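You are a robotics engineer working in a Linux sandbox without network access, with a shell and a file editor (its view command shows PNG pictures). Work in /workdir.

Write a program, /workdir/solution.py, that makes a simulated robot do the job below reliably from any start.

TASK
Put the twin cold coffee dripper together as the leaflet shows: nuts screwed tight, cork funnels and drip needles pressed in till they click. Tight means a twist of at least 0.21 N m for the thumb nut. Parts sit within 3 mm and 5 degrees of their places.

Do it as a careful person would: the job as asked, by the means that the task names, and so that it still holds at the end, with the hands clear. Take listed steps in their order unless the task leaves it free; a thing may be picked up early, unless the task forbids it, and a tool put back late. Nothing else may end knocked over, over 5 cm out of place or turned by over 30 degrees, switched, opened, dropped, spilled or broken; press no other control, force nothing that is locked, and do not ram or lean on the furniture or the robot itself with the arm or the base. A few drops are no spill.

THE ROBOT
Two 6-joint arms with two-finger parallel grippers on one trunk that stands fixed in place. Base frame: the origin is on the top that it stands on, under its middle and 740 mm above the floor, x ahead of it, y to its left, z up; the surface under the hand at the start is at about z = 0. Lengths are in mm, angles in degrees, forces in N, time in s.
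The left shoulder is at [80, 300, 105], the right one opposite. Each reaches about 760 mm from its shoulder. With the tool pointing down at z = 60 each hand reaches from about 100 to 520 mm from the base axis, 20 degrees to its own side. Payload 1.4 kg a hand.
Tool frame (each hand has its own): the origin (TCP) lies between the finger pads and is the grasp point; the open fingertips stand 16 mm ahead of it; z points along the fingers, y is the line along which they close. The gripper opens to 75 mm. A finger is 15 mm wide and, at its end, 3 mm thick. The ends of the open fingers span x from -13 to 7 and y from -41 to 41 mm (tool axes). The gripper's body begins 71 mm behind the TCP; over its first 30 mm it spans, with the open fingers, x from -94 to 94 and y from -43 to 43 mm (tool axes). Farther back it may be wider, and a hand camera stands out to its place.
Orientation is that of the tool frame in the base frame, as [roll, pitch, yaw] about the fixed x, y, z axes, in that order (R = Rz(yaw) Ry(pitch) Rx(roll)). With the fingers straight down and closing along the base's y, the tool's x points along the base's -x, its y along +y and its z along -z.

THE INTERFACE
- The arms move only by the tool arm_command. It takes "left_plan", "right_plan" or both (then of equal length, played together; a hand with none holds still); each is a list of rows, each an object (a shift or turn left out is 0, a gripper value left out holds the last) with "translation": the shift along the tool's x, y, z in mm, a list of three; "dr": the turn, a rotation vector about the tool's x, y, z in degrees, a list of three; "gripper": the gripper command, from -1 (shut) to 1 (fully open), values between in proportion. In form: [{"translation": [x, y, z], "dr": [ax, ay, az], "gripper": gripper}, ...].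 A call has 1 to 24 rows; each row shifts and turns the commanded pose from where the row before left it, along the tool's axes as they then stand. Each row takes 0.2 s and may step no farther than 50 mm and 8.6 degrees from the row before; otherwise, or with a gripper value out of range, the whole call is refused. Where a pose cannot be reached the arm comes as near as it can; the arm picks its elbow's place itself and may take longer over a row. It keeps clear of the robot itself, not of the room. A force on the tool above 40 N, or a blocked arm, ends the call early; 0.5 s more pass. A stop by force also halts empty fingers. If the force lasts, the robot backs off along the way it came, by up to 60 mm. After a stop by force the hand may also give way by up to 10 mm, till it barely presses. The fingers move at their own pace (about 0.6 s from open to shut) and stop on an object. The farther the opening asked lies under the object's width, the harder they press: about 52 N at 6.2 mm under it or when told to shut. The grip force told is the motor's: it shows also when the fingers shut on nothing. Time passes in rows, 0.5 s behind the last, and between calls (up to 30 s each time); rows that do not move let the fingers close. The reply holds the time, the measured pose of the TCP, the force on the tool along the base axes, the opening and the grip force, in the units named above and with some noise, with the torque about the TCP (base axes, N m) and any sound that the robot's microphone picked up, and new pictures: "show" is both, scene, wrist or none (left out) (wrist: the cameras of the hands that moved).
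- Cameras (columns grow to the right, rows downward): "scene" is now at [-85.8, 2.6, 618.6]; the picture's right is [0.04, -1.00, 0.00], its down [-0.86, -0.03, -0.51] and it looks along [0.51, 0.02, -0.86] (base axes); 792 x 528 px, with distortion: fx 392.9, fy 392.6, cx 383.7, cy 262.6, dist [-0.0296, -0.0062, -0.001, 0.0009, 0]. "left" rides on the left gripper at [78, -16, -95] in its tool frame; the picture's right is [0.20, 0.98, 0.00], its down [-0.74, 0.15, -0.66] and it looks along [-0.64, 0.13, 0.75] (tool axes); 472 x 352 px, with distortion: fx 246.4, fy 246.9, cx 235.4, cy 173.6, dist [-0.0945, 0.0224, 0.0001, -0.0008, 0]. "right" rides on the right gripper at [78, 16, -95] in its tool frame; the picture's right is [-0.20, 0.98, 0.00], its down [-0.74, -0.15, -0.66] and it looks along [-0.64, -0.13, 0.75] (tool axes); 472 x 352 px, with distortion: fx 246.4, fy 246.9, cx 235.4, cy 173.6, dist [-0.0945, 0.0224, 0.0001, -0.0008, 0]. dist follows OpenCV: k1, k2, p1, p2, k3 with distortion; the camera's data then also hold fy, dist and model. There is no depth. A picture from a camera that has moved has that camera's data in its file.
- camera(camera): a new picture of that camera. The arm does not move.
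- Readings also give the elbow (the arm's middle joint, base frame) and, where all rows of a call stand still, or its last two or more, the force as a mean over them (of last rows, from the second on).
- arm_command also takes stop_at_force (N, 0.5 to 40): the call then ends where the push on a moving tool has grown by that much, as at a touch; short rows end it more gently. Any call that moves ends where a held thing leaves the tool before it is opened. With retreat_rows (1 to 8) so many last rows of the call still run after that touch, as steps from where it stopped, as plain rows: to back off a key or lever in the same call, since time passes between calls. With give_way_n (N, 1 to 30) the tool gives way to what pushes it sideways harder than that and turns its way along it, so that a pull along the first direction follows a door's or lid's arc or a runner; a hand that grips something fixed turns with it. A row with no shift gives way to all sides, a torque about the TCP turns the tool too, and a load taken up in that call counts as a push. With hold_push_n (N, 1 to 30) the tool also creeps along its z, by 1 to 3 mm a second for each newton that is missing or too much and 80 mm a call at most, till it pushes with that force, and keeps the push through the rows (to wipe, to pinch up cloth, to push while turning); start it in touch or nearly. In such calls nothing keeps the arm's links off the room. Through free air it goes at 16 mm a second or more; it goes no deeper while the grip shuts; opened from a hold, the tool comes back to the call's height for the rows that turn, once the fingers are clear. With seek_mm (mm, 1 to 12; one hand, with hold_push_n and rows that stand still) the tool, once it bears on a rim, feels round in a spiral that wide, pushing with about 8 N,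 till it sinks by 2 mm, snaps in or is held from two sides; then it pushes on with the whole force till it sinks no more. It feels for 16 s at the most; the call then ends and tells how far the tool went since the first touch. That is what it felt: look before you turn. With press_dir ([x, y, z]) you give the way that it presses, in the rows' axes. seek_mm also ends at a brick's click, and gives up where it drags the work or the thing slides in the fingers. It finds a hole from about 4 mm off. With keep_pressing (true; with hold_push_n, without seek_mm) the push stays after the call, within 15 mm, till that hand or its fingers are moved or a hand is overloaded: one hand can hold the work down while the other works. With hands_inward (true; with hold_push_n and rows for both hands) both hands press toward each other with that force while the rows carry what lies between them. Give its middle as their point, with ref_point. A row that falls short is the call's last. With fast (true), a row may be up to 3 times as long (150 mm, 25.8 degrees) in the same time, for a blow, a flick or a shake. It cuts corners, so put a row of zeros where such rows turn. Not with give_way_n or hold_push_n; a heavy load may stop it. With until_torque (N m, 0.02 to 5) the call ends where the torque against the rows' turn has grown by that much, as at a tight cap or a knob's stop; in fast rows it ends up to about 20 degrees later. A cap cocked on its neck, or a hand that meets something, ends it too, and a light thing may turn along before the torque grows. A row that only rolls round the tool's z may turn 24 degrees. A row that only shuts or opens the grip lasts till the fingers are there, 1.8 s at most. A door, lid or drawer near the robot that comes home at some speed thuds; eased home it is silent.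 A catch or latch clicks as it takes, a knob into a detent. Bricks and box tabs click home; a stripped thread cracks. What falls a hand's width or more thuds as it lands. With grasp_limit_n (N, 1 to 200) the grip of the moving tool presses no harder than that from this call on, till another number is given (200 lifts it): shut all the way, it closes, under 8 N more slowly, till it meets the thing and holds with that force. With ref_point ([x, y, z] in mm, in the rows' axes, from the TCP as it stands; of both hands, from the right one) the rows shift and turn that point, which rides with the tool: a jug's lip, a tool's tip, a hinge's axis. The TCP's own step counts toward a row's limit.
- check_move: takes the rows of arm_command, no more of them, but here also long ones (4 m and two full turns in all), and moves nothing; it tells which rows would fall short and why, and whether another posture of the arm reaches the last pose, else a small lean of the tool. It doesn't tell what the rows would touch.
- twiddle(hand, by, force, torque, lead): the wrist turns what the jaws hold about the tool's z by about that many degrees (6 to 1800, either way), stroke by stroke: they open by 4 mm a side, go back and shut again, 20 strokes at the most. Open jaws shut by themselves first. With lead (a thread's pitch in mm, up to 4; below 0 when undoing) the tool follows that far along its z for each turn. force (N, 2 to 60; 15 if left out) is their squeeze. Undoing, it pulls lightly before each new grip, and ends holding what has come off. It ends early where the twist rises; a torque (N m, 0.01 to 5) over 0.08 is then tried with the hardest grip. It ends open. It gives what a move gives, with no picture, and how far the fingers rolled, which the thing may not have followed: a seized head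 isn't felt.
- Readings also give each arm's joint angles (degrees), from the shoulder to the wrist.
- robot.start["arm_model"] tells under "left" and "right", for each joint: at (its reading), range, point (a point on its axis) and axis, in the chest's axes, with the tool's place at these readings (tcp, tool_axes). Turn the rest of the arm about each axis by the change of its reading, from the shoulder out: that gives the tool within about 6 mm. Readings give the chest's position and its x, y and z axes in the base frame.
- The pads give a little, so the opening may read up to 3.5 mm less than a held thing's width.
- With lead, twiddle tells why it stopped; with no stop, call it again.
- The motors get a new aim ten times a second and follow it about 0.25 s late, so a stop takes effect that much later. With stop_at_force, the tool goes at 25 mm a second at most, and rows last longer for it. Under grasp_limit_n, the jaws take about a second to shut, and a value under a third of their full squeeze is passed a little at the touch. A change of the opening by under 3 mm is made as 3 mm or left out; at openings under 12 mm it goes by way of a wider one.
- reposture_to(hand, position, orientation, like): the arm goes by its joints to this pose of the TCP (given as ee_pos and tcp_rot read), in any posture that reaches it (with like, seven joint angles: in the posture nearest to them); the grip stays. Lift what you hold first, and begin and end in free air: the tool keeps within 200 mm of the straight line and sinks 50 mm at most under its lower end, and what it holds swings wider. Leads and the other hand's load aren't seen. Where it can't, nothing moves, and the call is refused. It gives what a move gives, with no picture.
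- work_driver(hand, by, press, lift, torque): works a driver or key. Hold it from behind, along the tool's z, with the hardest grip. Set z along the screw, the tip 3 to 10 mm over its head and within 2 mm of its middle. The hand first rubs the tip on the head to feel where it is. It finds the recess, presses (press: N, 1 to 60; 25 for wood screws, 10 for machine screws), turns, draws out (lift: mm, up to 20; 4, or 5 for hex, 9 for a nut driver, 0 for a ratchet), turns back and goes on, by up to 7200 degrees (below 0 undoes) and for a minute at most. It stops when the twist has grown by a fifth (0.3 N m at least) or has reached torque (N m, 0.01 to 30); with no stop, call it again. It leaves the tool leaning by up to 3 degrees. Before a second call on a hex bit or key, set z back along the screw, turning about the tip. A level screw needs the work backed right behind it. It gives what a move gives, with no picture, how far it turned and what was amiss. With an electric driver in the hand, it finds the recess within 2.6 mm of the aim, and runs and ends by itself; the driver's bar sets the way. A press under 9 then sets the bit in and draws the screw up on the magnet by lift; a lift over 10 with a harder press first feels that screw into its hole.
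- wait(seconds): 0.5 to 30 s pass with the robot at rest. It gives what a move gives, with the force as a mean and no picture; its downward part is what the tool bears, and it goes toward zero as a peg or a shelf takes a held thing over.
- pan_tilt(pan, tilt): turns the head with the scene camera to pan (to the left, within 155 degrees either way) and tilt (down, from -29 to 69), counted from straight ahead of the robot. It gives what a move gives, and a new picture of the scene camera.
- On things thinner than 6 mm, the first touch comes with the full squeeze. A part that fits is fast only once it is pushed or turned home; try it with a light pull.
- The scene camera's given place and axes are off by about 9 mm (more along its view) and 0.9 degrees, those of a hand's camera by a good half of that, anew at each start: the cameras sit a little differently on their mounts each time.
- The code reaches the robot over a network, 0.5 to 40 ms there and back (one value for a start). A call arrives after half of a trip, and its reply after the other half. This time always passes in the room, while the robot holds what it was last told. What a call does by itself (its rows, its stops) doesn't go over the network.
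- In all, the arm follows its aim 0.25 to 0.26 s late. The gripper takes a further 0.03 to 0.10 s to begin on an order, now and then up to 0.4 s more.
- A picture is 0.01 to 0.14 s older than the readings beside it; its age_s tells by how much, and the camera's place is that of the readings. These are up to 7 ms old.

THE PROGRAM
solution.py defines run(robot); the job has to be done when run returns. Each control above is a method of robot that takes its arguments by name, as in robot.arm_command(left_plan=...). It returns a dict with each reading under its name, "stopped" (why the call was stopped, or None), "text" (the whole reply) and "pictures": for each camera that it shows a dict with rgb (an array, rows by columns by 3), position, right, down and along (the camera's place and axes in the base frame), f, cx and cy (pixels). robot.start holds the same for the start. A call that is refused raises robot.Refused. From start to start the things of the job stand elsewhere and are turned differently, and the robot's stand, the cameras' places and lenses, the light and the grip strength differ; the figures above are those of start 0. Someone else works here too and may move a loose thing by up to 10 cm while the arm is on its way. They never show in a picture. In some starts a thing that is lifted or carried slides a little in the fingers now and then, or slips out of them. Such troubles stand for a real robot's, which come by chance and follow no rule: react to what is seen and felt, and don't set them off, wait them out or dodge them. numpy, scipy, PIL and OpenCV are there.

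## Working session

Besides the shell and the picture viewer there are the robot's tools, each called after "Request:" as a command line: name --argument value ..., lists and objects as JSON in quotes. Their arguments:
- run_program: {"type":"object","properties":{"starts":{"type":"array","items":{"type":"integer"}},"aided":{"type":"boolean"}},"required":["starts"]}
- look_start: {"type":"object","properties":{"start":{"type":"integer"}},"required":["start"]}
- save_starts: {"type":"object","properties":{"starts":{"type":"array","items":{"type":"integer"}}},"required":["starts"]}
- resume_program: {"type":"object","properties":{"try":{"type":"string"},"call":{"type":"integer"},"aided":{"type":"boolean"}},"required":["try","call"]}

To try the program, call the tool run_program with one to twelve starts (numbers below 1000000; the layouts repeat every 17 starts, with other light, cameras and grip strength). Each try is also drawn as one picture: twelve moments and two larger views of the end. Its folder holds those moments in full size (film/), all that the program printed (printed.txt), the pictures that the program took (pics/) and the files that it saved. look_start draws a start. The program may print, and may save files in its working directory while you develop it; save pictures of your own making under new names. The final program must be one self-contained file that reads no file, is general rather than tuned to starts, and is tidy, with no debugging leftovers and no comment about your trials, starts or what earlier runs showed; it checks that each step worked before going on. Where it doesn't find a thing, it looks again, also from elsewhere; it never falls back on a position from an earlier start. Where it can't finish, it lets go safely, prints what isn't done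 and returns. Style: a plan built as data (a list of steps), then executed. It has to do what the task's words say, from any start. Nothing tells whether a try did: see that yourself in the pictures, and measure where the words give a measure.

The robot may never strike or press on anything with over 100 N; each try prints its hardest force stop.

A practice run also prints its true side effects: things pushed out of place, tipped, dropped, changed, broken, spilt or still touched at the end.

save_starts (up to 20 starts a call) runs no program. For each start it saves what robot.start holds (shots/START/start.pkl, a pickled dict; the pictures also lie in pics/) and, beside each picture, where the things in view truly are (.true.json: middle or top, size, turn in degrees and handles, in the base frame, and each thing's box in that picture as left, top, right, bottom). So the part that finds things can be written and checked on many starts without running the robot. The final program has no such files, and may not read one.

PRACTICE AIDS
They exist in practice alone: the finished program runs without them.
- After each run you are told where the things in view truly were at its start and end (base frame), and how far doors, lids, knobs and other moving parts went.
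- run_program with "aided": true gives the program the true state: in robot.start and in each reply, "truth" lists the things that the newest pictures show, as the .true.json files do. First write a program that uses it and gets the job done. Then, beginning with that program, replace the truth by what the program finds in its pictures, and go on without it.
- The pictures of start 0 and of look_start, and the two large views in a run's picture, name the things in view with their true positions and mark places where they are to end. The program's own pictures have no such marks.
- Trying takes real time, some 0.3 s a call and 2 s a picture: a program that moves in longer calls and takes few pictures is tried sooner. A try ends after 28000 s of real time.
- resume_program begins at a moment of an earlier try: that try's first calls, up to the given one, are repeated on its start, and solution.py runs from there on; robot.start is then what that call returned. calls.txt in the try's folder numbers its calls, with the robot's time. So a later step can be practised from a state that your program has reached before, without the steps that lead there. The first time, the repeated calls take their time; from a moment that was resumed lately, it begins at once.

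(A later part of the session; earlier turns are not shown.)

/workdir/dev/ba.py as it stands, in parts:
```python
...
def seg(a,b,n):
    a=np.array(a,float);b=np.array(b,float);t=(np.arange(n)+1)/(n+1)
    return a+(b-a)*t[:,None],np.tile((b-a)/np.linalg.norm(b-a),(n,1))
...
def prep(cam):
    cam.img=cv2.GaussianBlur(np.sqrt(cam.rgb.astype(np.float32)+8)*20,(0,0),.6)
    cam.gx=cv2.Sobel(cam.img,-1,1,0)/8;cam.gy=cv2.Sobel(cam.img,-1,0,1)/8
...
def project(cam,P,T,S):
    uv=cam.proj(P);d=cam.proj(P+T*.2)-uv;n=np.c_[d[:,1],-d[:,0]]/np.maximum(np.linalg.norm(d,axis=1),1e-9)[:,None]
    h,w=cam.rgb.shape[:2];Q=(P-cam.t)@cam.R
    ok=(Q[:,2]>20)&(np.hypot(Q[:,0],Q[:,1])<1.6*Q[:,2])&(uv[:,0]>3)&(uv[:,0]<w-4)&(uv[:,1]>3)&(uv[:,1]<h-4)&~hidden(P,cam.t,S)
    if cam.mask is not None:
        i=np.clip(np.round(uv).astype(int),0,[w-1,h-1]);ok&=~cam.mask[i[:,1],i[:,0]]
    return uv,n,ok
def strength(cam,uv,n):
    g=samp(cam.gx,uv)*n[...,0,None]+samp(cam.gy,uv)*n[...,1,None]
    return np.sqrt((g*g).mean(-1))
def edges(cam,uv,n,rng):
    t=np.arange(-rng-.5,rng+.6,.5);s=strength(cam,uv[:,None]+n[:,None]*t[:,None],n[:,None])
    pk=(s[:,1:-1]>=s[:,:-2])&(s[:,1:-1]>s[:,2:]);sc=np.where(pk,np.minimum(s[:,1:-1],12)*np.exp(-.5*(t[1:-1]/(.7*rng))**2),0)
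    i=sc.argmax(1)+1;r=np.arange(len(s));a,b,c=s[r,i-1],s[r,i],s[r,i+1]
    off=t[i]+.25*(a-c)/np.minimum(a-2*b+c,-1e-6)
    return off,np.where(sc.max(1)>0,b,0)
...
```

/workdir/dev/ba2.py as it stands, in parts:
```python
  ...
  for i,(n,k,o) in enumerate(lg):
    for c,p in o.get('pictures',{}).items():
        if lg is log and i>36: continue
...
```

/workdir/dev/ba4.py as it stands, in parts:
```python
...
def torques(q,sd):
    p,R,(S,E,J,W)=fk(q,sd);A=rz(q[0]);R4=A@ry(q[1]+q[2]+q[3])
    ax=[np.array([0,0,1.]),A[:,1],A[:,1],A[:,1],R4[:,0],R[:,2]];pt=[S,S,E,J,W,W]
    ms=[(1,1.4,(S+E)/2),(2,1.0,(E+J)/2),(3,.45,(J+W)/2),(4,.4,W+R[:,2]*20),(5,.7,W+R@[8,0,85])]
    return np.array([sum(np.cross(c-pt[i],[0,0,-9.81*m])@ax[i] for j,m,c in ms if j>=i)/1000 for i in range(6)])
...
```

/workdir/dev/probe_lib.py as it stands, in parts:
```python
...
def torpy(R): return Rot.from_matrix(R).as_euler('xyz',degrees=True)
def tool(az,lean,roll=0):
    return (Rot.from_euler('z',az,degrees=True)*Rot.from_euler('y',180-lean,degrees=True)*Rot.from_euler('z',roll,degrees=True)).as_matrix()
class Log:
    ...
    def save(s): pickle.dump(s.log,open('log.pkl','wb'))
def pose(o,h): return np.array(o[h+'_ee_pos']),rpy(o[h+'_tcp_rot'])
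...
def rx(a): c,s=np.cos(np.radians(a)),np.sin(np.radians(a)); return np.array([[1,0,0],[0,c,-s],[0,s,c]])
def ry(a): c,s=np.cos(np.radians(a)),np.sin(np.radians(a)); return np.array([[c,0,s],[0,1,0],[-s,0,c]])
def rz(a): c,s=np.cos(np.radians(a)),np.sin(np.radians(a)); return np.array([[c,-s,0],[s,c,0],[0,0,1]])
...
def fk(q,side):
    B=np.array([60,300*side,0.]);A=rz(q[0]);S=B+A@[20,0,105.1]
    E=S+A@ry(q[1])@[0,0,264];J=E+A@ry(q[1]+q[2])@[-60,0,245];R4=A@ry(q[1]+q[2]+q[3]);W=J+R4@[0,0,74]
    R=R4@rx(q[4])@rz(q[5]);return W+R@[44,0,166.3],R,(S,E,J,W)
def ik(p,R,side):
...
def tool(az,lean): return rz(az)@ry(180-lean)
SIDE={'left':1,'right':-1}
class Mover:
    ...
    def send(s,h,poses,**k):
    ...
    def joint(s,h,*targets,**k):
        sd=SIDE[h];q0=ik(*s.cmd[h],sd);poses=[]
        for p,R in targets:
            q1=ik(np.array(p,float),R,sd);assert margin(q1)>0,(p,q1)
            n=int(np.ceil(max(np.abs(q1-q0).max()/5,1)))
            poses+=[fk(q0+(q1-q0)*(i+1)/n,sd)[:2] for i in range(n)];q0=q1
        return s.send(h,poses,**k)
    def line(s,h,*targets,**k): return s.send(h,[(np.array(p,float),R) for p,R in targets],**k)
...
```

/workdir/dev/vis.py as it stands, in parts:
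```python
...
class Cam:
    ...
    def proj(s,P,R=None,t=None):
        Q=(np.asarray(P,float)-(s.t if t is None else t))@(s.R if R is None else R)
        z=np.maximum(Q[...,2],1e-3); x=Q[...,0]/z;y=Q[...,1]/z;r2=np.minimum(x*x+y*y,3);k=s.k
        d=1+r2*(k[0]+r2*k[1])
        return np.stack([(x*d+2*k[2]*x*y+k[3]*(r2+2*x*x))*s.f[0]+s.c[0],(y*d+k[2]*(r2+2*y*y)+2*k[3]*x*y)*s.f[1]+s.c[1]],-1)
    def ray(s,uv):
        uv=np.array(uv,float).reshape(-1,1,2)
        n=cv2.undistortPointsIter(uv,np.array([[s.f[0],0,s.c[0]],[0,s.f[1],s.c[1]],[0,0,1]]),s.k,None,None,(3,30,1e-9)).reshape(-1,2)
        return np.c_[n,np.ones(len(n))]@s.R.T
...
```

```bash
cd /workdir/dev; cat > ba5.py <<'EOF'
exec(open('ba4.py').read().split("for h,sd in")[0])
def fk2(q,sd,dl):
    B=np.array([60,300*sd,0.]);A=rz(q[0]);S=B+A@[20+dl[0],0,105.1]
    E=S+A@ry(q[1])@[0,0,264+dl[1]];J=E+A@ry(q[1]+q[2])@[-60,0,245+dl[2]];R4=A@ry(q[1]+q[2]+q[3]);W=J+R4@[0,0,74+dl[3]]
    R=R4@rx(q[4])@rz(q[5]);return W+R@[44,0,166.3],R
for h,sd in (('left',1),('right',-1)):
    C=[c for c in cams if c.name==h and c.i not in (13,28,29)]
    D=[]
    for c in C:
        p=np.array(c.o[h+'_ee_pos']);R=Rot.from_euler('xyz',c.o[h+'_tcp_rot'],degrees=True).as_matrix();q=ik(p,R,sd)
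        D.append((q,torques(q,sd),R.T@(c.t0-p),R.T@c.R0,c))
    mt=np.mean([d[2] for d in D],0);mR=Rot.from_matrix([d[3] for d in D]).mean().as_matrix()
    grp=dict(off=6,mt=3,mr=3,flex=6,play=6,bt=3,br=3,dl=4,gain=6)
    for use in (['off','mt','mr','bt'],['off','mt','mr','bt','br'],['off','mt','mr','dl'],['off','mt','mr','gain'],['off','mt','mr','gain','flex'],['off','mt','mr','bt','flex'],['off','mt','mr','bt','play'],list(grp)):
        def un(x):
            o={};i=0
            for k,n in grp.items():
                o[k]=x[i:i+n] if k in use else np.zeros(n);i+=n*(k in use)
            return type('X',(),o)
        def f(x,full=False):
            X=un(x);r=[]
            for q,tau,_,_,c in D:
                p,R=fk2(q+X.off+X.flex*tau+X.play*np.tanh(tau/.05)+X.gain*(q-[0,25,76,80,0,0])/100,sd,X.dl);Rb=Rot.from_rotvec(np.radians(X.br)).as_matrix();B=np.array([60,300*sd,0]);p=B+Rb@(p-B)+X.bt;R=Rb@R
                t=p+R@(mt+X.mt);Rc=R@Rot.from_rotvec(np.radians(X.mr)).as_matrix()@mR
                r.append(np.r_[(c.t+c.R[:,2]*150)-(t+Rc[:,2]*150),3*np.degrees(Rot.from_matrix(c.R@Rc.T).as_rotvec())])
            return np.array(r) if full else np.r_[np.ravel(r),x*.1]
        o=least_squares(f,np.zeros(sum(grp[k] for k in use)),loss='soft_l1');r=f(o.x,True);X=un(o.x)
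        print(h,' '.join(f'{k}{getattr(X,k)}' for k in use));print('   rms',np.sqrt((r**2).mean(0))/[1,1,1,3,3,3])
EOF
python3 ba5.py
```

```text
left off[-0.29 -0.1  -0.38 -2.89 -1.77  1.31] mt[ 3.15  0.49 -6.33] mr[-0.2   0.54 -0.6 ] bt[-12.71  -3.99  -2.82]
   rms [0.52 0.49 0.46 0.25 0.26 0.16]
left off[-0.14  0.59 -0.45 -2.8  -1.69  1.31] mt[ 3.26  0.49 -5.99] mr[-0.27  0.42 -0.63] bt[-11.75  -4.57  -2.82] br[-0.39 -0.54 -0.14]
   rms [0.51 0.5  0.36 0.13 0.22 0.17]
left off[-0.95 -0.48  1.8  -4.3  -1.91 -0.93] mt[  1.72  -1.13 -12.17] mr[-0.27  0.25  0.98] dl[ 0.21 -1.22 -1.64 -0.45]
   rms [3.3  5.62 0.86 0.29 0.31 0.21]
left off[-0.75 -0.84  1.86 -3.58 -1.94 -0.38] mt[ 1.8  -0.61 -8.89] mr[-0.34  0.05  0.42] gain[ 1.22  1.04 -0.22 -0.42  0.37 -0.83]
   rms [3.19 4.51 0.73 0.3  0.26 0.45]
left off[-0.65  2.16 -1.81 -2.81 -2.13 -0.59] mt[ 0.7  -0.67 -6.98] mr[-0.17 -0.1   0.64] gain[ 1.38  6.12  0.35  2.15  0.31 -0.78] flex[-0.   -0.34  0.6   0.93 -0.06  0.11]
   rms [3.66 3.52 0.96 0.34 0.28 0.47]
left off[-0.4  -0.65 -0.51 -2.84 -2.01  1.36] mt[ 2.71  0.62 -4.64] mr[-0.02  0.5  -0.72] bt[-12.6   -4.17  -1.95] flex[0.   0.04 0.05 0.2  0.41 0.02]
   rms [0.56 0.5  0.43 0.25 0.2  0.16]
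left off[-0.33 -0.05 -0.19 -2.91 -1.89  1.31] mt[ 3.2   0.49 -5.85] mr[-0.11  0.54 -0.61] bt[-12.81  -3.91  -2.33] play[ 0.   -0.05 -0.19  0.06  0.11  0.28]
   rms [0.52 0.49 0.47 0.25 0.25 0.16]
left off[-0.22 -0.19 -0.12 -2.7  -1.87  1.37] mt[ 2.76  0.64 -4.01] mr[-0.11  0.24 -0.76] flex[-0.    0.12 -0.03  0.94 -4.02  0.  ] play[ 0.   -0.19 -0.12 -0.06  0.08  0.01] bt[-12.17  -4.34   0.28] br[-0.43 -0.62 -0.22] dl[ 3.39 -1.61 -2.2   0.52] gain[-0.17 -0.02  1.02  1.34 -4.69  0.  ]
   rms [0.5  0.42 0.24 0.08 0.15 0.14]
right off[ 0.45 -0.24  0.1   1.69  1.1   4.5 ] mt[ 3.41  1.55 -5.23] mr[0.18 0.5  1.76] bt[ 6.65 -3.04 -4.15]
   rms [0.26 0.47 1.06 0.3  0.28 0.25]
right off[0.17 0.2  0.1  1.76 0.5  4.38] mt[ 3.61  1.46 -5.49] mr[0.27 0.45 1.92] bt[ 9.02 -3.83 -4.61] br[-0.21 -0.74  0.17]
   rms [0.43 0.46 0.54 0.2  0.22 0.19]
right off[-0.02 -0.65  1.1   0.94  1.28  3.3 ] mt[3.24 0.72 1.24] mr[-0.07  0.6   2.54] dl[-1.63  1.42  6.1  -4.53]
   rms [1.07 2.07 1.03 0.34 0.28 0.23]
right off[ 0.33  0.21 -0.52  1.35  1.16  3.11] mt[ 3.2   0.61 -0.61] mr[0.01 0.75 2.6 ] gain[-1.11  0.81  0.97 -1.02  0.32 -0.36]
   rms [1.4  1.37 1.49 0.37 0.19 0.14]
right off[ 0.32  1.02 -2.96  1.46  1.15  3.12] mt[ 2.5   0.54 -0.07] mr[0.01 0.89 2.6 ] gain[-1.06  2.68  1.04 -0.71  1.01 -0.28] flex[ 0.   -0.11  0.47 -0.31  1.   -0.03]
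   rms [1.26 1.42 1.42 0.38 0.15 0.13]
right off[ 0.39 -0.73 -0.35  1.65  1.17  4.41] mt[ 3.05  1.47 -4.37] mr[0.06 0.58 1.78] bt[ 6.42 -2.59 -3.63] flex[0.   0.05 0.1  0.09 0.24 0.02]
   rms [0.29 0.45 1.14 0.33 0.19 0.22]
right off[ 0.28 -0.84  0.35  1.2   1.15  4.32] mt[ 3.39  1.48 -4.78] mr[0.09 0.57 1.76] bt[ 6.62 -1.6  -2.05] play[ 0.    0.39  0.35  0.17 -0.02  0.69]
   rms [0.28 0.56 0.99 0.24 0.12 0.23]
right off[ 0.16 -0.13 -0.13  1.39  0.74  4.16] mt[ 3.77  1.36 -3.86] mr[0.06 0.55 1.99] flex[ 0.   -0.03  0.21  0.63 -0.2   0.12] play[-0.    0.33 -0.13  0.   -0.34  2.41] bt[ 8.12 -3.05 -0.09] br[-0.09 -0.86  0.16] dl[-0.11  0.19  2.51  1.34] gain[-0.13  0.98  0.06  0.95 -2.28 -0.09]
   rms [0.31 0.45 0.37 0.05 0.04 0.13]
```

```bash
cd /workdir
python3 - <<'EOF'
import cv2,numpy as np
L=[cv2.imread(f'shots/{s}/pics/000_left.png') for s in range(17)]
R=[cv2.imread(f'shots/{s}/pics/000_right.png')[:,::-1] for s in range(17)]
a=np.mean(L,0);b=np.mean(R,0)
im=np.hstack([a,b]);im=(255*(im/255)**.6).astype(np.uint8)
cv2.imwrite('/tmp/a.png',cv2.resize(im[100:],None,fx=2,fy=2,interpolation=cv2.INTER_CUBIC))
EOF
```

```text
(no output)
```

View /tmp/a.png

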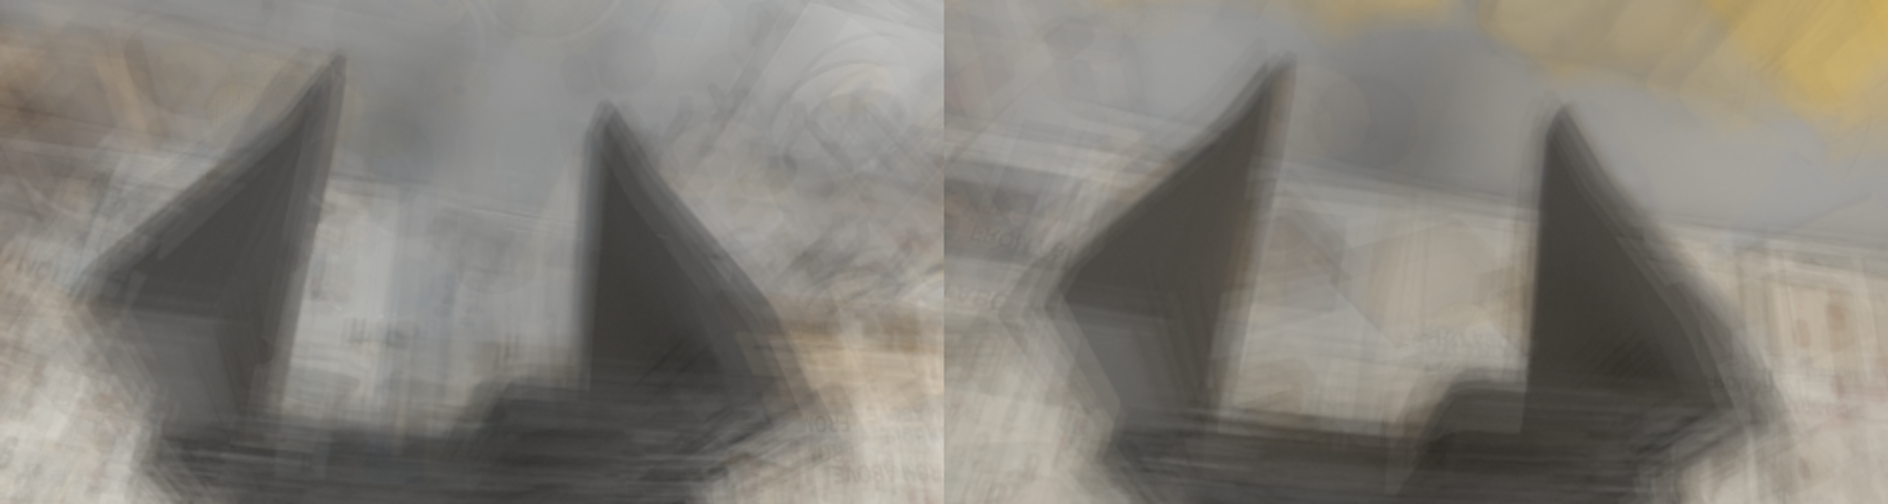

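```bash
cd /workdir; cat dev/probe_lib.py > solution.py; cat >> solution.py <<'EOF'
def run(robot):
    r=Log(robot);m=Mover(r)
    try:
        for h,s in SIDE.items():
            m.joint(h,([330,300*s,280],tool(0,40)),([100,600*s,280],tool(80*s,40)),([70,700*s,150],tool(20*s,-20)),([70,700*s,50],tool(20*s,-35)))
            for g in (1,.6,.2,-.2,-.6,-1,0,1):
                o=r.arm_command(**{h+'_plan':[dict(gripper=g),dict(),dict()]},show='wrist'); print(h,g,o[h+'_grip_width'],o[h+'_gripper_force'],o['clock'])
    finally: r.save()
EOF
python3 - <<'EOF'
exec(open('solution.py').read())
print(ik(np.array([70,700,150]),tool(20,-20),1),ik(np.array([70,700,50]),tool(20,-35),1))
EOF
```

```text
[ 76.72461709  51.11924145  31.0121695  109.16184098 -16.61526066
  55.0703291 ] [ 73.29874835  57.08211475  51.07051484  94.55540784 -27.37885649
  47.69846944]
```

Request:
run_program --starts '[0]' --aided true

```text
start 0: the program crashed; ended at 0 s after 0 calls; force stops 0; side effects: none; picture: runs/005_start0/film.png
truly, at the start (base frame, mm): dripper shelf middle [245.0, -30.0, 17.0], turned -90.0 degrees; dripper leg middle [490.0, 20.0, 76.0], turned -90.0 degrees; coffee flask middle [113.0, -52.0, 36.0], turned -65.0 degrees; grounds cup middle [398.0, 277.0, 34.0], turned -13.0 degrees; mesh filter middle [231.0, 335.0, 30.0], turned 12.0 degrees; water tank middle [506.0, 275.0, 48.0], turned -175.0 degrees; tank lid middle [464.0, 172.0, 8.0], turned 104.0 degrees; dripper leg middle [490.0, -80.0, 76.0], turned -90.0 degrees; coffee flask middle [235.0, -333.0, 36.0], turned -85.0 degrees; grounds cup middle [339.0, -254.0, 34.0], turned -24.0 degrees; mesh filter middle [132.0, -232.0, 30.0], turned -8.0 degrees; water tank middle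 [653.0, -326.0, 48.0], turned -99.0 degrees; tank lid middle [477.0, -155.0, 8.0], turned -170.0 degrees; cork funnel middle [106.0, 101.0, 8.0], turned 166.0 degrees; thumb nut middle [200.0, 244.0, 8.0], turned -12.0 degrees; drip needle middle [230.0, -217.0, 52.0], turned 90.0 degrees
truly, at the end (base frame, mm): dripper shelf middle [245.0, -30.0, 17.0], turned -90.0 degrees; dripper leg middle [490.0, 20.0, 76.0], turned -90.0 degrees; coffee flask middle [113.0, -52.0, 36.0], turned -65.0 degrees; grounds cup middle [398.0, 277.0, 34.0], turned -13.0 degrees; mesh filter middle [231.0, 335.0, 30.0], turned 12.0 degrees; water tank middle [506.0, 275.0, 48.0], turned -175.0 degrees; tank lid middle [464.0, 172.0, 8.0], turned 104.0 degrees; dripper leg middle [490.0, -80.0, 76.0], turned -90.0 degrees; coffee flask middle [235.0, -333.0, 36.0], turned -85.0 degrees; grounds cup middle [339.0, -254.0, 34.0], turned -24.0 degrees; mesh filter middle [132.0, -232.0, 30.0], turned -8.0 degrees; water tank middle [653.0, -326.0, 48.0], turned -99.0 degrees; tank lid middle [477.0, -155.0, 8.0], turned -170.0 degrees; cork funnel middle [106.0, 101.0, 8.0], turned 166.0 degrees; thumb nut middle [200.0, 244.0, 8.0], turned -12.0 degrees; drip needle middle [230.0, -217.0, 52.0], turned 90.0 degrees
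Traceback (most recent call last):
  File "solution.py", line 78, in run
    m.joint(h,([330,300*s,280],tool(0,40)),([100,600*s,280],tool(80*s,40)),([70,700*s,150],tool(20*s,-20)),([70,700*s,50],tool(20*s,-35)))
    ~~~~~~~^^^^^^^^^^^^^^^^^^^^^^^^^^^^^^^^^^^^^^^^^^^^^^^^^^^^^^^^^^^^^^^^^^^^^^^^^^^^^^^^^^^^^^^^^^^^^^^^^^^^^^^^^^^^^^^^^^^^^^^^^^^^^^^
  File "solution.py", line 64, in joint
    q1=ik(np.array(p,float),R,sd);assert margin(q1)>0,(p,q1)
                                         ^^^^^^^^^^^^
AssertionError: ([70, 700, 150], array([ 76.72461709,  51.11924145,  31.0121695 , 109.16184098,
       -16.61526066,  55.0703291 ]))
```

```bash
cd /workdir; sed -i 's/,(\[70,700\*s,150\],tool(20\*s,-20)),(\[70,700\*s,50\],tool(20\*s,-35))/,([70,620*s,150],tool(-10*s,-20)),([70,620*s,60],tool(-10*s,-35))/' solution.py; python3 - <<'EOF'
exec(open('solution.py').read())
print(ik(np.array([70,620,150]),tool(-10,-20),1),ik(np.array([70,620,60]),tool(-10,-35),1))
EOF
```

```text
[ 70.59176802  11.65984096  91.77405761  79.9710362  -19.71973522
  79.99980012] [ 64.86466458  20.78542538 108.36081689  61.21438527 -33.61985111
  71.72687579]
```

Request:
run_program --starts '[0]' --aided true

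```text
start 0: the program ran to its end; ended at 42 s after 20 calls; force stops 0; side effects: none; picture: runs/006_start0/film.png
truly, at the start (base frame, mm): dripper shelf middle [245.0, -30.0, 17.0], turned -90.0 degrees; dripper leg middle [490.0, 20.0, 76.0], turned -90.0 degrees; coffee flask middle [113.0, -52.0, 36.0], turned -65.0 degrees; grounds cup middle [398.0, 277.0, 34.0], turned -13.0 degrees; mesh filter middle [231.0, 335.0, 30.0], turned 12.0 degrees; water tank middle [506.0, 275.0, 48.0], turned -175.0 degrees; tank lid middle [464.0, 172.0, 8.0], turned 104.0 degrees; dripper leg middle [490.0, -80.0, 76.0], turned -90.0 degrees; coffee flask middle [235.0, -333.0, 36.0], turned -85.0 degrees; grounds cup middle [339.0, -254.0, 34.0], turned -24.0 degrees; mesh filter middle [132.0, -232.0, 30.0], turned -8.0 degrees; water tank middle [653.0, -326.0, 48.0], turned -99.0 degrees; tank lid middle [477.0, -155.0, 8.0], turned -170.0 degrees; cork funnel middle [106.0, 101.0, 8.0], turned 166.0 degrees; thumb nut middle [200.0, 244.0, 8.0], turned -12.0 degrees; drip needle middle [230.0, -217.0, 52.0], turned 90.0 degrees
truly, at the end (base frame, mm): dripper shelf middle [245.0, -30.0, 17.0], turned -90.0 degrees; dripper leg middle [490.0, 20.0, 76.0], turned -90.0 degrees; coffee flask middle [113.0, -52.0, 36.0], turned -65.0 degrees; grounds cup middle [398.0, 277.0, 34.0], turned -13.0 degrees; mesh filter middle [231.0, 335.0, 30.0], turned 12.0 degrees; water tank middle [506.0, 275.0, 48.0], turned -175.0 degrees; tank lid middle [464.0, 172.0, 8.0], turned 104.0 degrees; dripper leg middle [490.0, -80.0, 76.0], turned -90.0 degrees; coffee flask middle [235.0, -333.0, 36.0], turned -85.0 degrees; grounds cup middle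 [339.0, -254.0, 34.0], turned -24.0 degrees; mesh filter middle [132.0, -232.0, 30.0], turned -8.0 degrees; water tank middle [653.0, -326.0, 48.0], turned -99.0 degrees; tank lid middle [477.0, -155.0, 8.0], turned -170.0 degrees; cork funnel middle [106.0, 101.0, 8.0], turned 166.0 degrees; thumb nut middle [200.0, 244.0, 8.0], turned -12.0 degrees; drip needle middle [230.0, -217.0, 52.0], turned 90.0 degrees
left 1 75.0 0.0 11.8
left 0.6 60.1 0.1 13.1
left 0.2 44.9 0.0 14.5
left -0.2 30.0 0.0 15.8
left -0.6 14.9 0.0 17.2
left -1 0.0 40.0 18.5
left 0 38.0 0.2 19.9
left 1 75.0 0.1 21.2
right 1 75.0 0.1 32.9
right 0.6 60.1 0.0 34.2
right 0.2 44.9 0.0 35.6
right -0.2 30.0 0.1 36.9
right -0.6 14.9 0.0 38.3
right -1 0.0 39.7 39.6
right 0 38.0 0.1 41.0
right 1 75.0 0.1 42.3
```

```bash
cd /workdir; python3 - <<'EOF'
import cv2,numpy as np,glob
F=sorted(glob.glob('runs/006_start0/pics/*_left.png'))[1:]
ims=[cv2.imread(f) for f in F]
g=lambda im,s:cv2.resize((255*(im/255)**.55).astype(np.uint8),None,fx=s,fy=s,interpolation=cv2.INTER_CUBIC)
cv2.imwrite('/tmp/a.png',np.vstack([g(ims[0][100:],4),np.hstack([g(ims[3][100:],2),g(ims[5][100:],2)])]))
EOF
cat runs/006_start0/printed.txt
```

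```text
left 1 75.0 0.0 11.8
left 0.6 60.1 0.1 13.1
left 0.2 44.9 0.0 14.5
left -0.2 30.0 0.0 15.8
left -0.6 14.9 0.0 17.2
left -1 0.0 40.0 18.5
left 0 38.0 0.2 19.9
left 1 75.0 0.1 21.2
right 1 75.0 0.1 32.9
right 0.6 60.1 0.0 34.2
right 0.2 44.9 0.0 35.6
right -0.2 30.0 0.1 36.9
right -0.6 14.9 0.0 38.3
right -1 0.0 39.7 39.6
right 0 38.0 0.1 41.0
right 1 75.0 0.1 42.3
```

View /tmp/a.png

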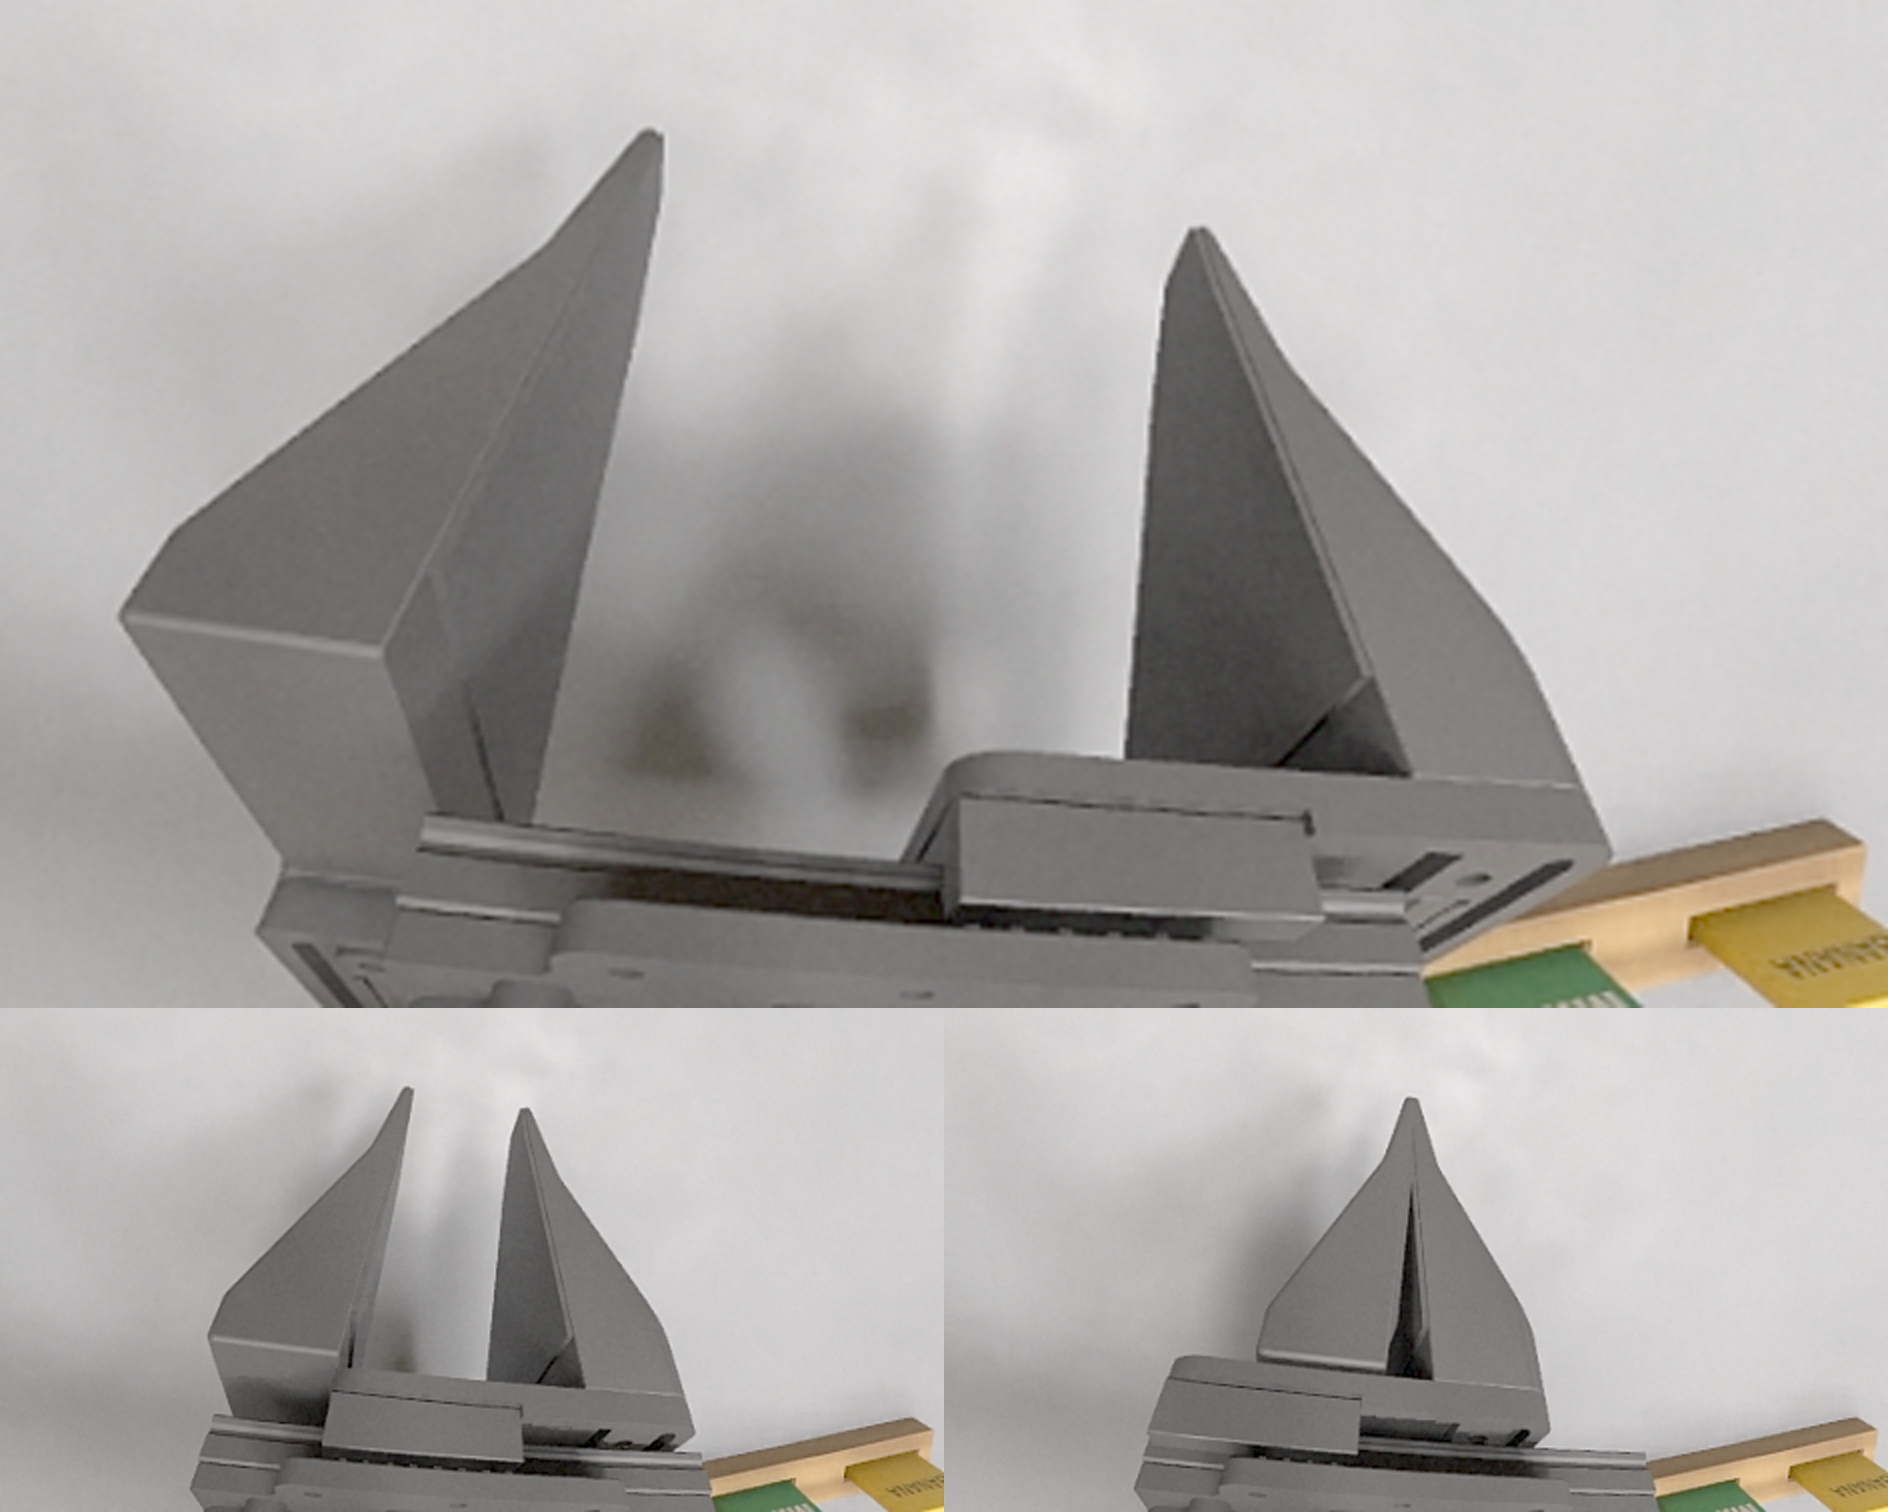

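```bash
cd /workdir/dev; cat > fing.py <<'EOF'
from ba import *
np.set_printoptions(precision=2,suppress=True,linewidth=200)
MT=np.array([77.85,-16.15,-95.2]);MR=Rot.from_matrix(np.array([[0.2028,0.9792,0.0],[-0.7388,0.1535,-0.6561],[-0.6426,0.1326,0.7546]]).T).as_matrix()
def mk(p,hand,w):
    c=Cam(p);c.mask=None
    if hand=='right': c.rgb=np.ascontiguousarray(c.rgb[:,::-1]);c.c=np.array([471-c.c[0],c.c[1]]);c.k=c.k*[1,1,1,-1,1]
    prep(c);c.t=MT.copy();c.R=MR.copy();c.w=w;return c
log=pickle.load(open('../runs/006_start0/log.pkl','rb'))
groups=[]
for h in ('left','right'):
    groups.append([mk(o['pictures'][h],h,o[h+'_grip_width']) for n,k,o in log[1:] if h in o.get('pictures',{})][:6])
for s in range(1,17):
    d=pickle.load(open(f'../shots/{s}/start.pkl','rb'))
    for h in ('left','right'): groups.append([mk(d['pictures'][h],h,75)])
A=lambda x,y:(x/4-.375,y/4+100-.375);B=lambda x,y:(x/2-.25,(y-1008)/2+100-.25)
pts={'a1':(A(645,129),B(404,1087)),'a2':(A(662,134),B(413,1089)),'a3':(A(662,175),B(412,1109)),'a5':(A(548,243),B(372,1145)),'a6':(A(175,532),B(226,1296)),'a7':(A(120,613),B(208,1336)),'a8':(A(283,866),B(234,1440)),'a9':(A(385,657),B(341,1357)),
'b1':(A(1190,230),B(521,1108)),'b2':(A(1208,229),B(530,1108)),'b3':(A(1166,288),B(511,1137)),'b5':(A(1292,370),B(561,1177)),'b6':(A(1505,622),B(665,1330)),'b7':(A(1613,858),B(694,1433)),'b8':(A(985,752),B(355,1370))}
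c=groups[0][0];c.t=MT+[3.2,.5,-5];V={}
for k,(u,v) in pts.items():
    s=-1 if k[0]=='a' else 1
    o=least_squares(lambda x:np.r_[c.proj(x+[0,s*37.5,0])-u,c.proj(x+[0,s*15,0])-v],[0,0,0.]);V[k]=o.x;print(k,o.x,o.fun.round(1))
def onplane(u,ax,val,s):
    d=c.ray(u)[0];o=c.t-[0,s*37.5,0];return o+d*(val-o[ax])/d[ax]
V['a4']=onplane(A(540,800),1,-2,-1);V['b4']=onplane(A(1125,740),1,2,1);V['b9']=onplane(A(1120,758),2,V['b8'][2],1);V['b10']=onplane(A(945,778),2,V['b8'][2],1);V['b11']=onplane(A(908,850),2,V['b8'][2],1)
for g in groups[0]+groups[1]: g.t=c.t.copy()
E=[('a1','a5'),('a5','a6'),('a6','a7'),('a7','a8'),('a2','a3'),('a3','a4'),('a1','a2'),('b1','b2'),('b2','b5'),('b5','b6'),('b6','b7'),('b1','b3'),('b3','b4'),('b8','b9'),('b10','b11')]
keys=list(V);X=np.array([V[k] for k in keys]);X0=X.copy()
def fm(X,w):
    out=[];e=[]
    for i,(a,b) in enumerate(E):
        s=np.array([0,(-.5 if a[0]=='a' else .5)*w,0]);L=np.linalg.norm(X0[keys.index(a)]-X0[keys.index(b)]);n=int(np.clip(L/1.5,2,20))
        out.append(seg(X[keys.index(a)]+s,X[keys.index(b)]+s,n));use=not((a in('b8','b10','a7') and w<55) or (a in('a2','a3','b1','b3') and w<25));e+=[use]*n
    return np.vstack([o[0] for o in out]),np.vstack([o[1] for o in out]),np.array(e)
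for g in groups[1:]:
    cam=g[0];P,T,_=fm(X,75);best=(0,)
    for dx in np.arange(-8,9,1.):
      for dy in np.arange(-8,9,1.):
        for dz in np.arange(-8,9,2.):
            cam.t=MT+MR@[dx,dy,dz];uv=cam.proj(P);d=cam.proj(P+T*.2)-uv;n=np.c_[d[:,1],-d[:,0]];n/=np.linalg.norm(n,axis=1)[:,None]
            s=np.minimum(strength(cam,uv[None],n[None]),10).mean()
            if s>best[0]: best=(s,cam.t)
    for x in g: x.t=best[1].copy()
for rng in (4,3,3,2,2,2,1.5,1.5):
    ng=X.size;N=ng+6*len(groups);H=np.zeros((N,N));b=np.zeros(N);res=[]
    for gi,g in enumerate(groups):
      for cam in g:
        P,T,use=fm(X,cam.w);uv,n,ok=project(cam,P,T,[]);off,st=edges(cam,uv,n,rng);ok&=use&(st>4);d=lambda u:((u-uv)*n).sum(1)[ok]
        J=np.zeros((ok.sum(),ng+6))
        for j in range(ng): X2=X.copy();X2.flat[j]+=.05;J[:,j]=d(cam.proj(fm(X2,cam.w)[0]))/.05
        for j in range(3): J[:,ng+j]=d(cam.proj(P,cam.R@Rot.from_rotvec(np.eye(3)[j]*1e-3).as_matrix()))/np.degrees(1e-3);J[:,ng+3+j]=d(cam.proj(P,None,cam.t+np.eye(3)[j]*.1))/.1
        r=off[ok];w=1/(1+(r/max(.3,rng/5))**2);idx=np.r_[np.arange(ng),ng+6*gi+np.arange(6)];H[np.ix_(idx,idx)]+=J.T@(J*w[:,None]);b[idx]+=J.T@(w*r);res+=list(r)
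      i=ng+6*gi+np.arange(6);pw=.25/np.r_[[.6]*3,[3.]*3]**2;H[i,i]+=pw;b[i]-=pw*np.r_[np.degrees(Rot.from_matrix(MR.T@cam.R).as_rotvec()),cam.t-MT]
    i=np.arange(ng);H[i,i]+=.02;b[i]-=.001*(X-X0).ravel()
    x=np.linalg.solve(H,b);X=X+x[:ng].reshape(-1,3)
    for gi,g in enumerate(groups):
        y=x[ng+6*gi:][:6]
        for cam in g: cam.R=cam.R@Rot.from_rotvec(np.radians(y[:3])).as_matrix();cam.t=cam.t+y[3:]
    print(rng,np.median(np.abs(res)))
print({k:X[i].round(2).tolist() for i,k in enumerate(keys)})
M=np.array([np.r_[g[0].t-MT,np.degrees(Rot.from_matrix(g[0].R@MR.T).as_rotvec())] for g in groups]);print(M[:12]);print(M.mean(0),M.std(0))
EOF
time python3 fing.py
```

```text
a1 [ 4.15 -3.73 14.79] [-0.   0.3  0.  -0.3]
a2 [ 4.56 -1.2  13.8 ] [-0.   0.1  0.  -0.1]
a3 [-0.65 -0.61 11.68] [-0.   0.1  0.  -0.1]
a5 [  5.25  -8.43 -12.82] [-0.   0.1  0.  -0.1]
a6 [  6.04 -25.96 -56.17] [-0.1  0.6  0.1 -0.6]
a7 [  5.79 -26.26 -63.36] [-0.   0.2  0.  -0.2]
a8 [-60.31 -32.35 -59.22] [ 0.3 -2.8 -0.3  2.9]
a9 [  6.49  -5.69 -64.33] [-0.1  0.5  0.1 -0.6]
b1 [ 3.71 -0.25 14.3 ] [ 0.1 -0.4 -0.1  0.4]
b2 [ 4.54  2.16 13.99] [ 0.1 -0.3 -0.1  0.3]
b3 [-5.74 -0.88 12.21] [ 0.1 -0.7 -0.1  0.7]
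b5 [  5.25   7.08 -14.33] [ 0.1 -0.7 -0.1  0.7]
b6 [ -6.61  32.08 -43.13] [-0.4  4.8  0.4 -4.6]
b7 [  4.73  22.84 -71.61] [ 0. -0. -0.  0.]
b8 [  2.63 -33.36 -64.59] [ 0.  -0.1 -0.   0.1]
4 0.9726314475635602
3 0.28279813018964517
3 0.18323544341905146
2 0.14431204208038229
2 0.1256828674409277
2 0.12038986109240916
1.5 0.11469372337331055
1.5 0.11124246028278448
{'a1': [4.4, -1.79, 18.15], 'a2': [2.82, 0.67, 19.54], 'a3': [-10.32, 1.34, 12.57], 'a5': [4.68, -6.65, -9.77], 'a6': [4.85, -24.24, -52.18], 'a7': [5.1, -24.04, -60.1], 'a8': [-60.72, -23.83, -60.4], 'a9': [6.49, -5.69, -64.33], 'b1': [3.48, 1.34, 17.85], 'b2': [4.24, 3.96, 18.2], 'b3': [-7.7, 0.56, 15.66], 'b5': [4.51, 8.69, -9.51], 'b6': [3.94, 24.8, -46.54], 'b7': [2.51, 26.38, -71.85], 'b8': [5.7, -33.66, -62.43], 'a4': [-61.04, -2.08, -44.15], 'b4': [-53.06, 2.98, -35.55], 'b9': [6.15, -21.83, -62.42], 'b10': [-3.22, -34.47, -62.29], 'b11': [-21.05, -34.3, -61.93]}
[[ 1.8   3.07 -1.85  0.21  0.48  0.11]
 [ 2.89  3.62 -0.82  0.09  0.34 -0.07]
 [-3.42  0.25  4.09 -0.08  0.26 -0.13]
 [-4.03  1.3   9.34  0.23 -0.1  -0.14]
 [-4.39 -1.96  0.54 -0.19  0.01  0.07]
 [ 8.87  0.42  0.31 -0.32 -0.73 -0.55]
 [ 7.7   3.51 -0.56 -0.22  0.41 -0.36]
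 [-6.71  3.91  0.46 -0.26  0.21 -0.07]
 [ 2.41 -0.63  0.43 -0.04 -0.27  0.53]
 [-2.14 -1.44 -0.18  0.56 -0.4   0.3 ]
 [ 5.5  -0.81 -2.47  0.16  0.69 -0.1 ]
 [-6.18 -0.38  4.16 -0.57  0.61  0.21]]
[ 0.03 -0.02 -0.05 -0.04 -0.   -0.  ] [3.92 2.74 3.63 0.28 0.39 0.29]
real	0m23.571s
user	0m23.429s
sys	0m0.228s
```

```bash
cd /workdir
cat dev/probe_lib.py > solution.py; cat >> solution.py <<'EOF'
np.set_printoptions(precision=2,suppress=True,linewidth=200)
def run(robot):
    r=Log(robot);m=Mover(r);h='left';rec=[]
    def pr(t,o):
        q=ik(*pose(o,h),1);qc=ik(*m.cmd[h],1);rec.append((t,q,qc,o))
        print(f'{t:8s}',np.array(o[h+'_ee_pos'])-m.cmd[h][0],'dq',qc-q,'F',o.get(h+'_mean force',o[h+'_contact_force']),o[h+'_moment'],o['stopped'] or '')
    try:
        p=np.array([230,130,120.]);R=tool(-45,45)
        o=r.reposture_to(hand=h,position=list(p),orientation=list(torpy(R)));m.cmd[h]=(p,R);pr('rep',o)
        o=m.line(h,(p,R),grip=-1);pr('zero',o)
        rng=np.random.default_rng(0)
        for i in range(4):
            p=np.array([230,130,120.])+rng.uniform(-30,30,3);q=ik(p,R,1)
            pr('move',m.line(h,(p,R)))
            pr('dither',m.send(h,[fk(q+a*np.array([1,1,1,1,1,1]),1)[:2] for a in (1.2,-1.0,.85,-.7,.6,-.5,.4,-.3,.2,-.1,0)]))
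        for lean in (45,0):
            R=tool(-45,lean);p=np.array([230,130,60.]);m.line(h,(p,R))
            for z in (30,22,18,14,10,5,0,-5,-10,-15,-20,-30,-40,-20,0,20,40):
                o=m.send(h,[(np.array([230,130,z*1.]),R)]*2);pr(f'z{z}',o)
                if o['stopped']: break
        R=tool(-45,45);m.line(h,([230,130,60.],R));p=np.array([230,130,40.]);o=r.reposture_to(hand=h,position=list(p),orientation=list(torpy(R)));m.cmd[h]=(p,R)
        o=r.arm_command(left_plan=[dict(translation=list(R.T@[0,0,-5]))]*10,stop_at_force=4);pr('stop4',o);print([l for l in o['text'].split('\n') if not l.startswith(('right','chest','head','left_'))])
        o=r.arm_command(left_plan=[dict()]*3);pr('zero',o)
        o=r.arm_command(left_plan=[dict()]*15,hold_push_n=20,press_dir=list(R.T@[0,0,-1]));pr('push20',o);print([l for l in o['text'].split('\n') if not l.startswith(('right','chest','head','left_'))])
        o=r.arm_command(left_plan=[dict()]*3);pr('zero',o)
        o=r.arm_command(left_plan=[dict(translation=list(R.T@[0,0,5]))]*6);pr('up30',o)
    finally: r.save();pickle.dump(rec,open('rec.pkl','wb'))
EOF
```

```text
(no output)
```

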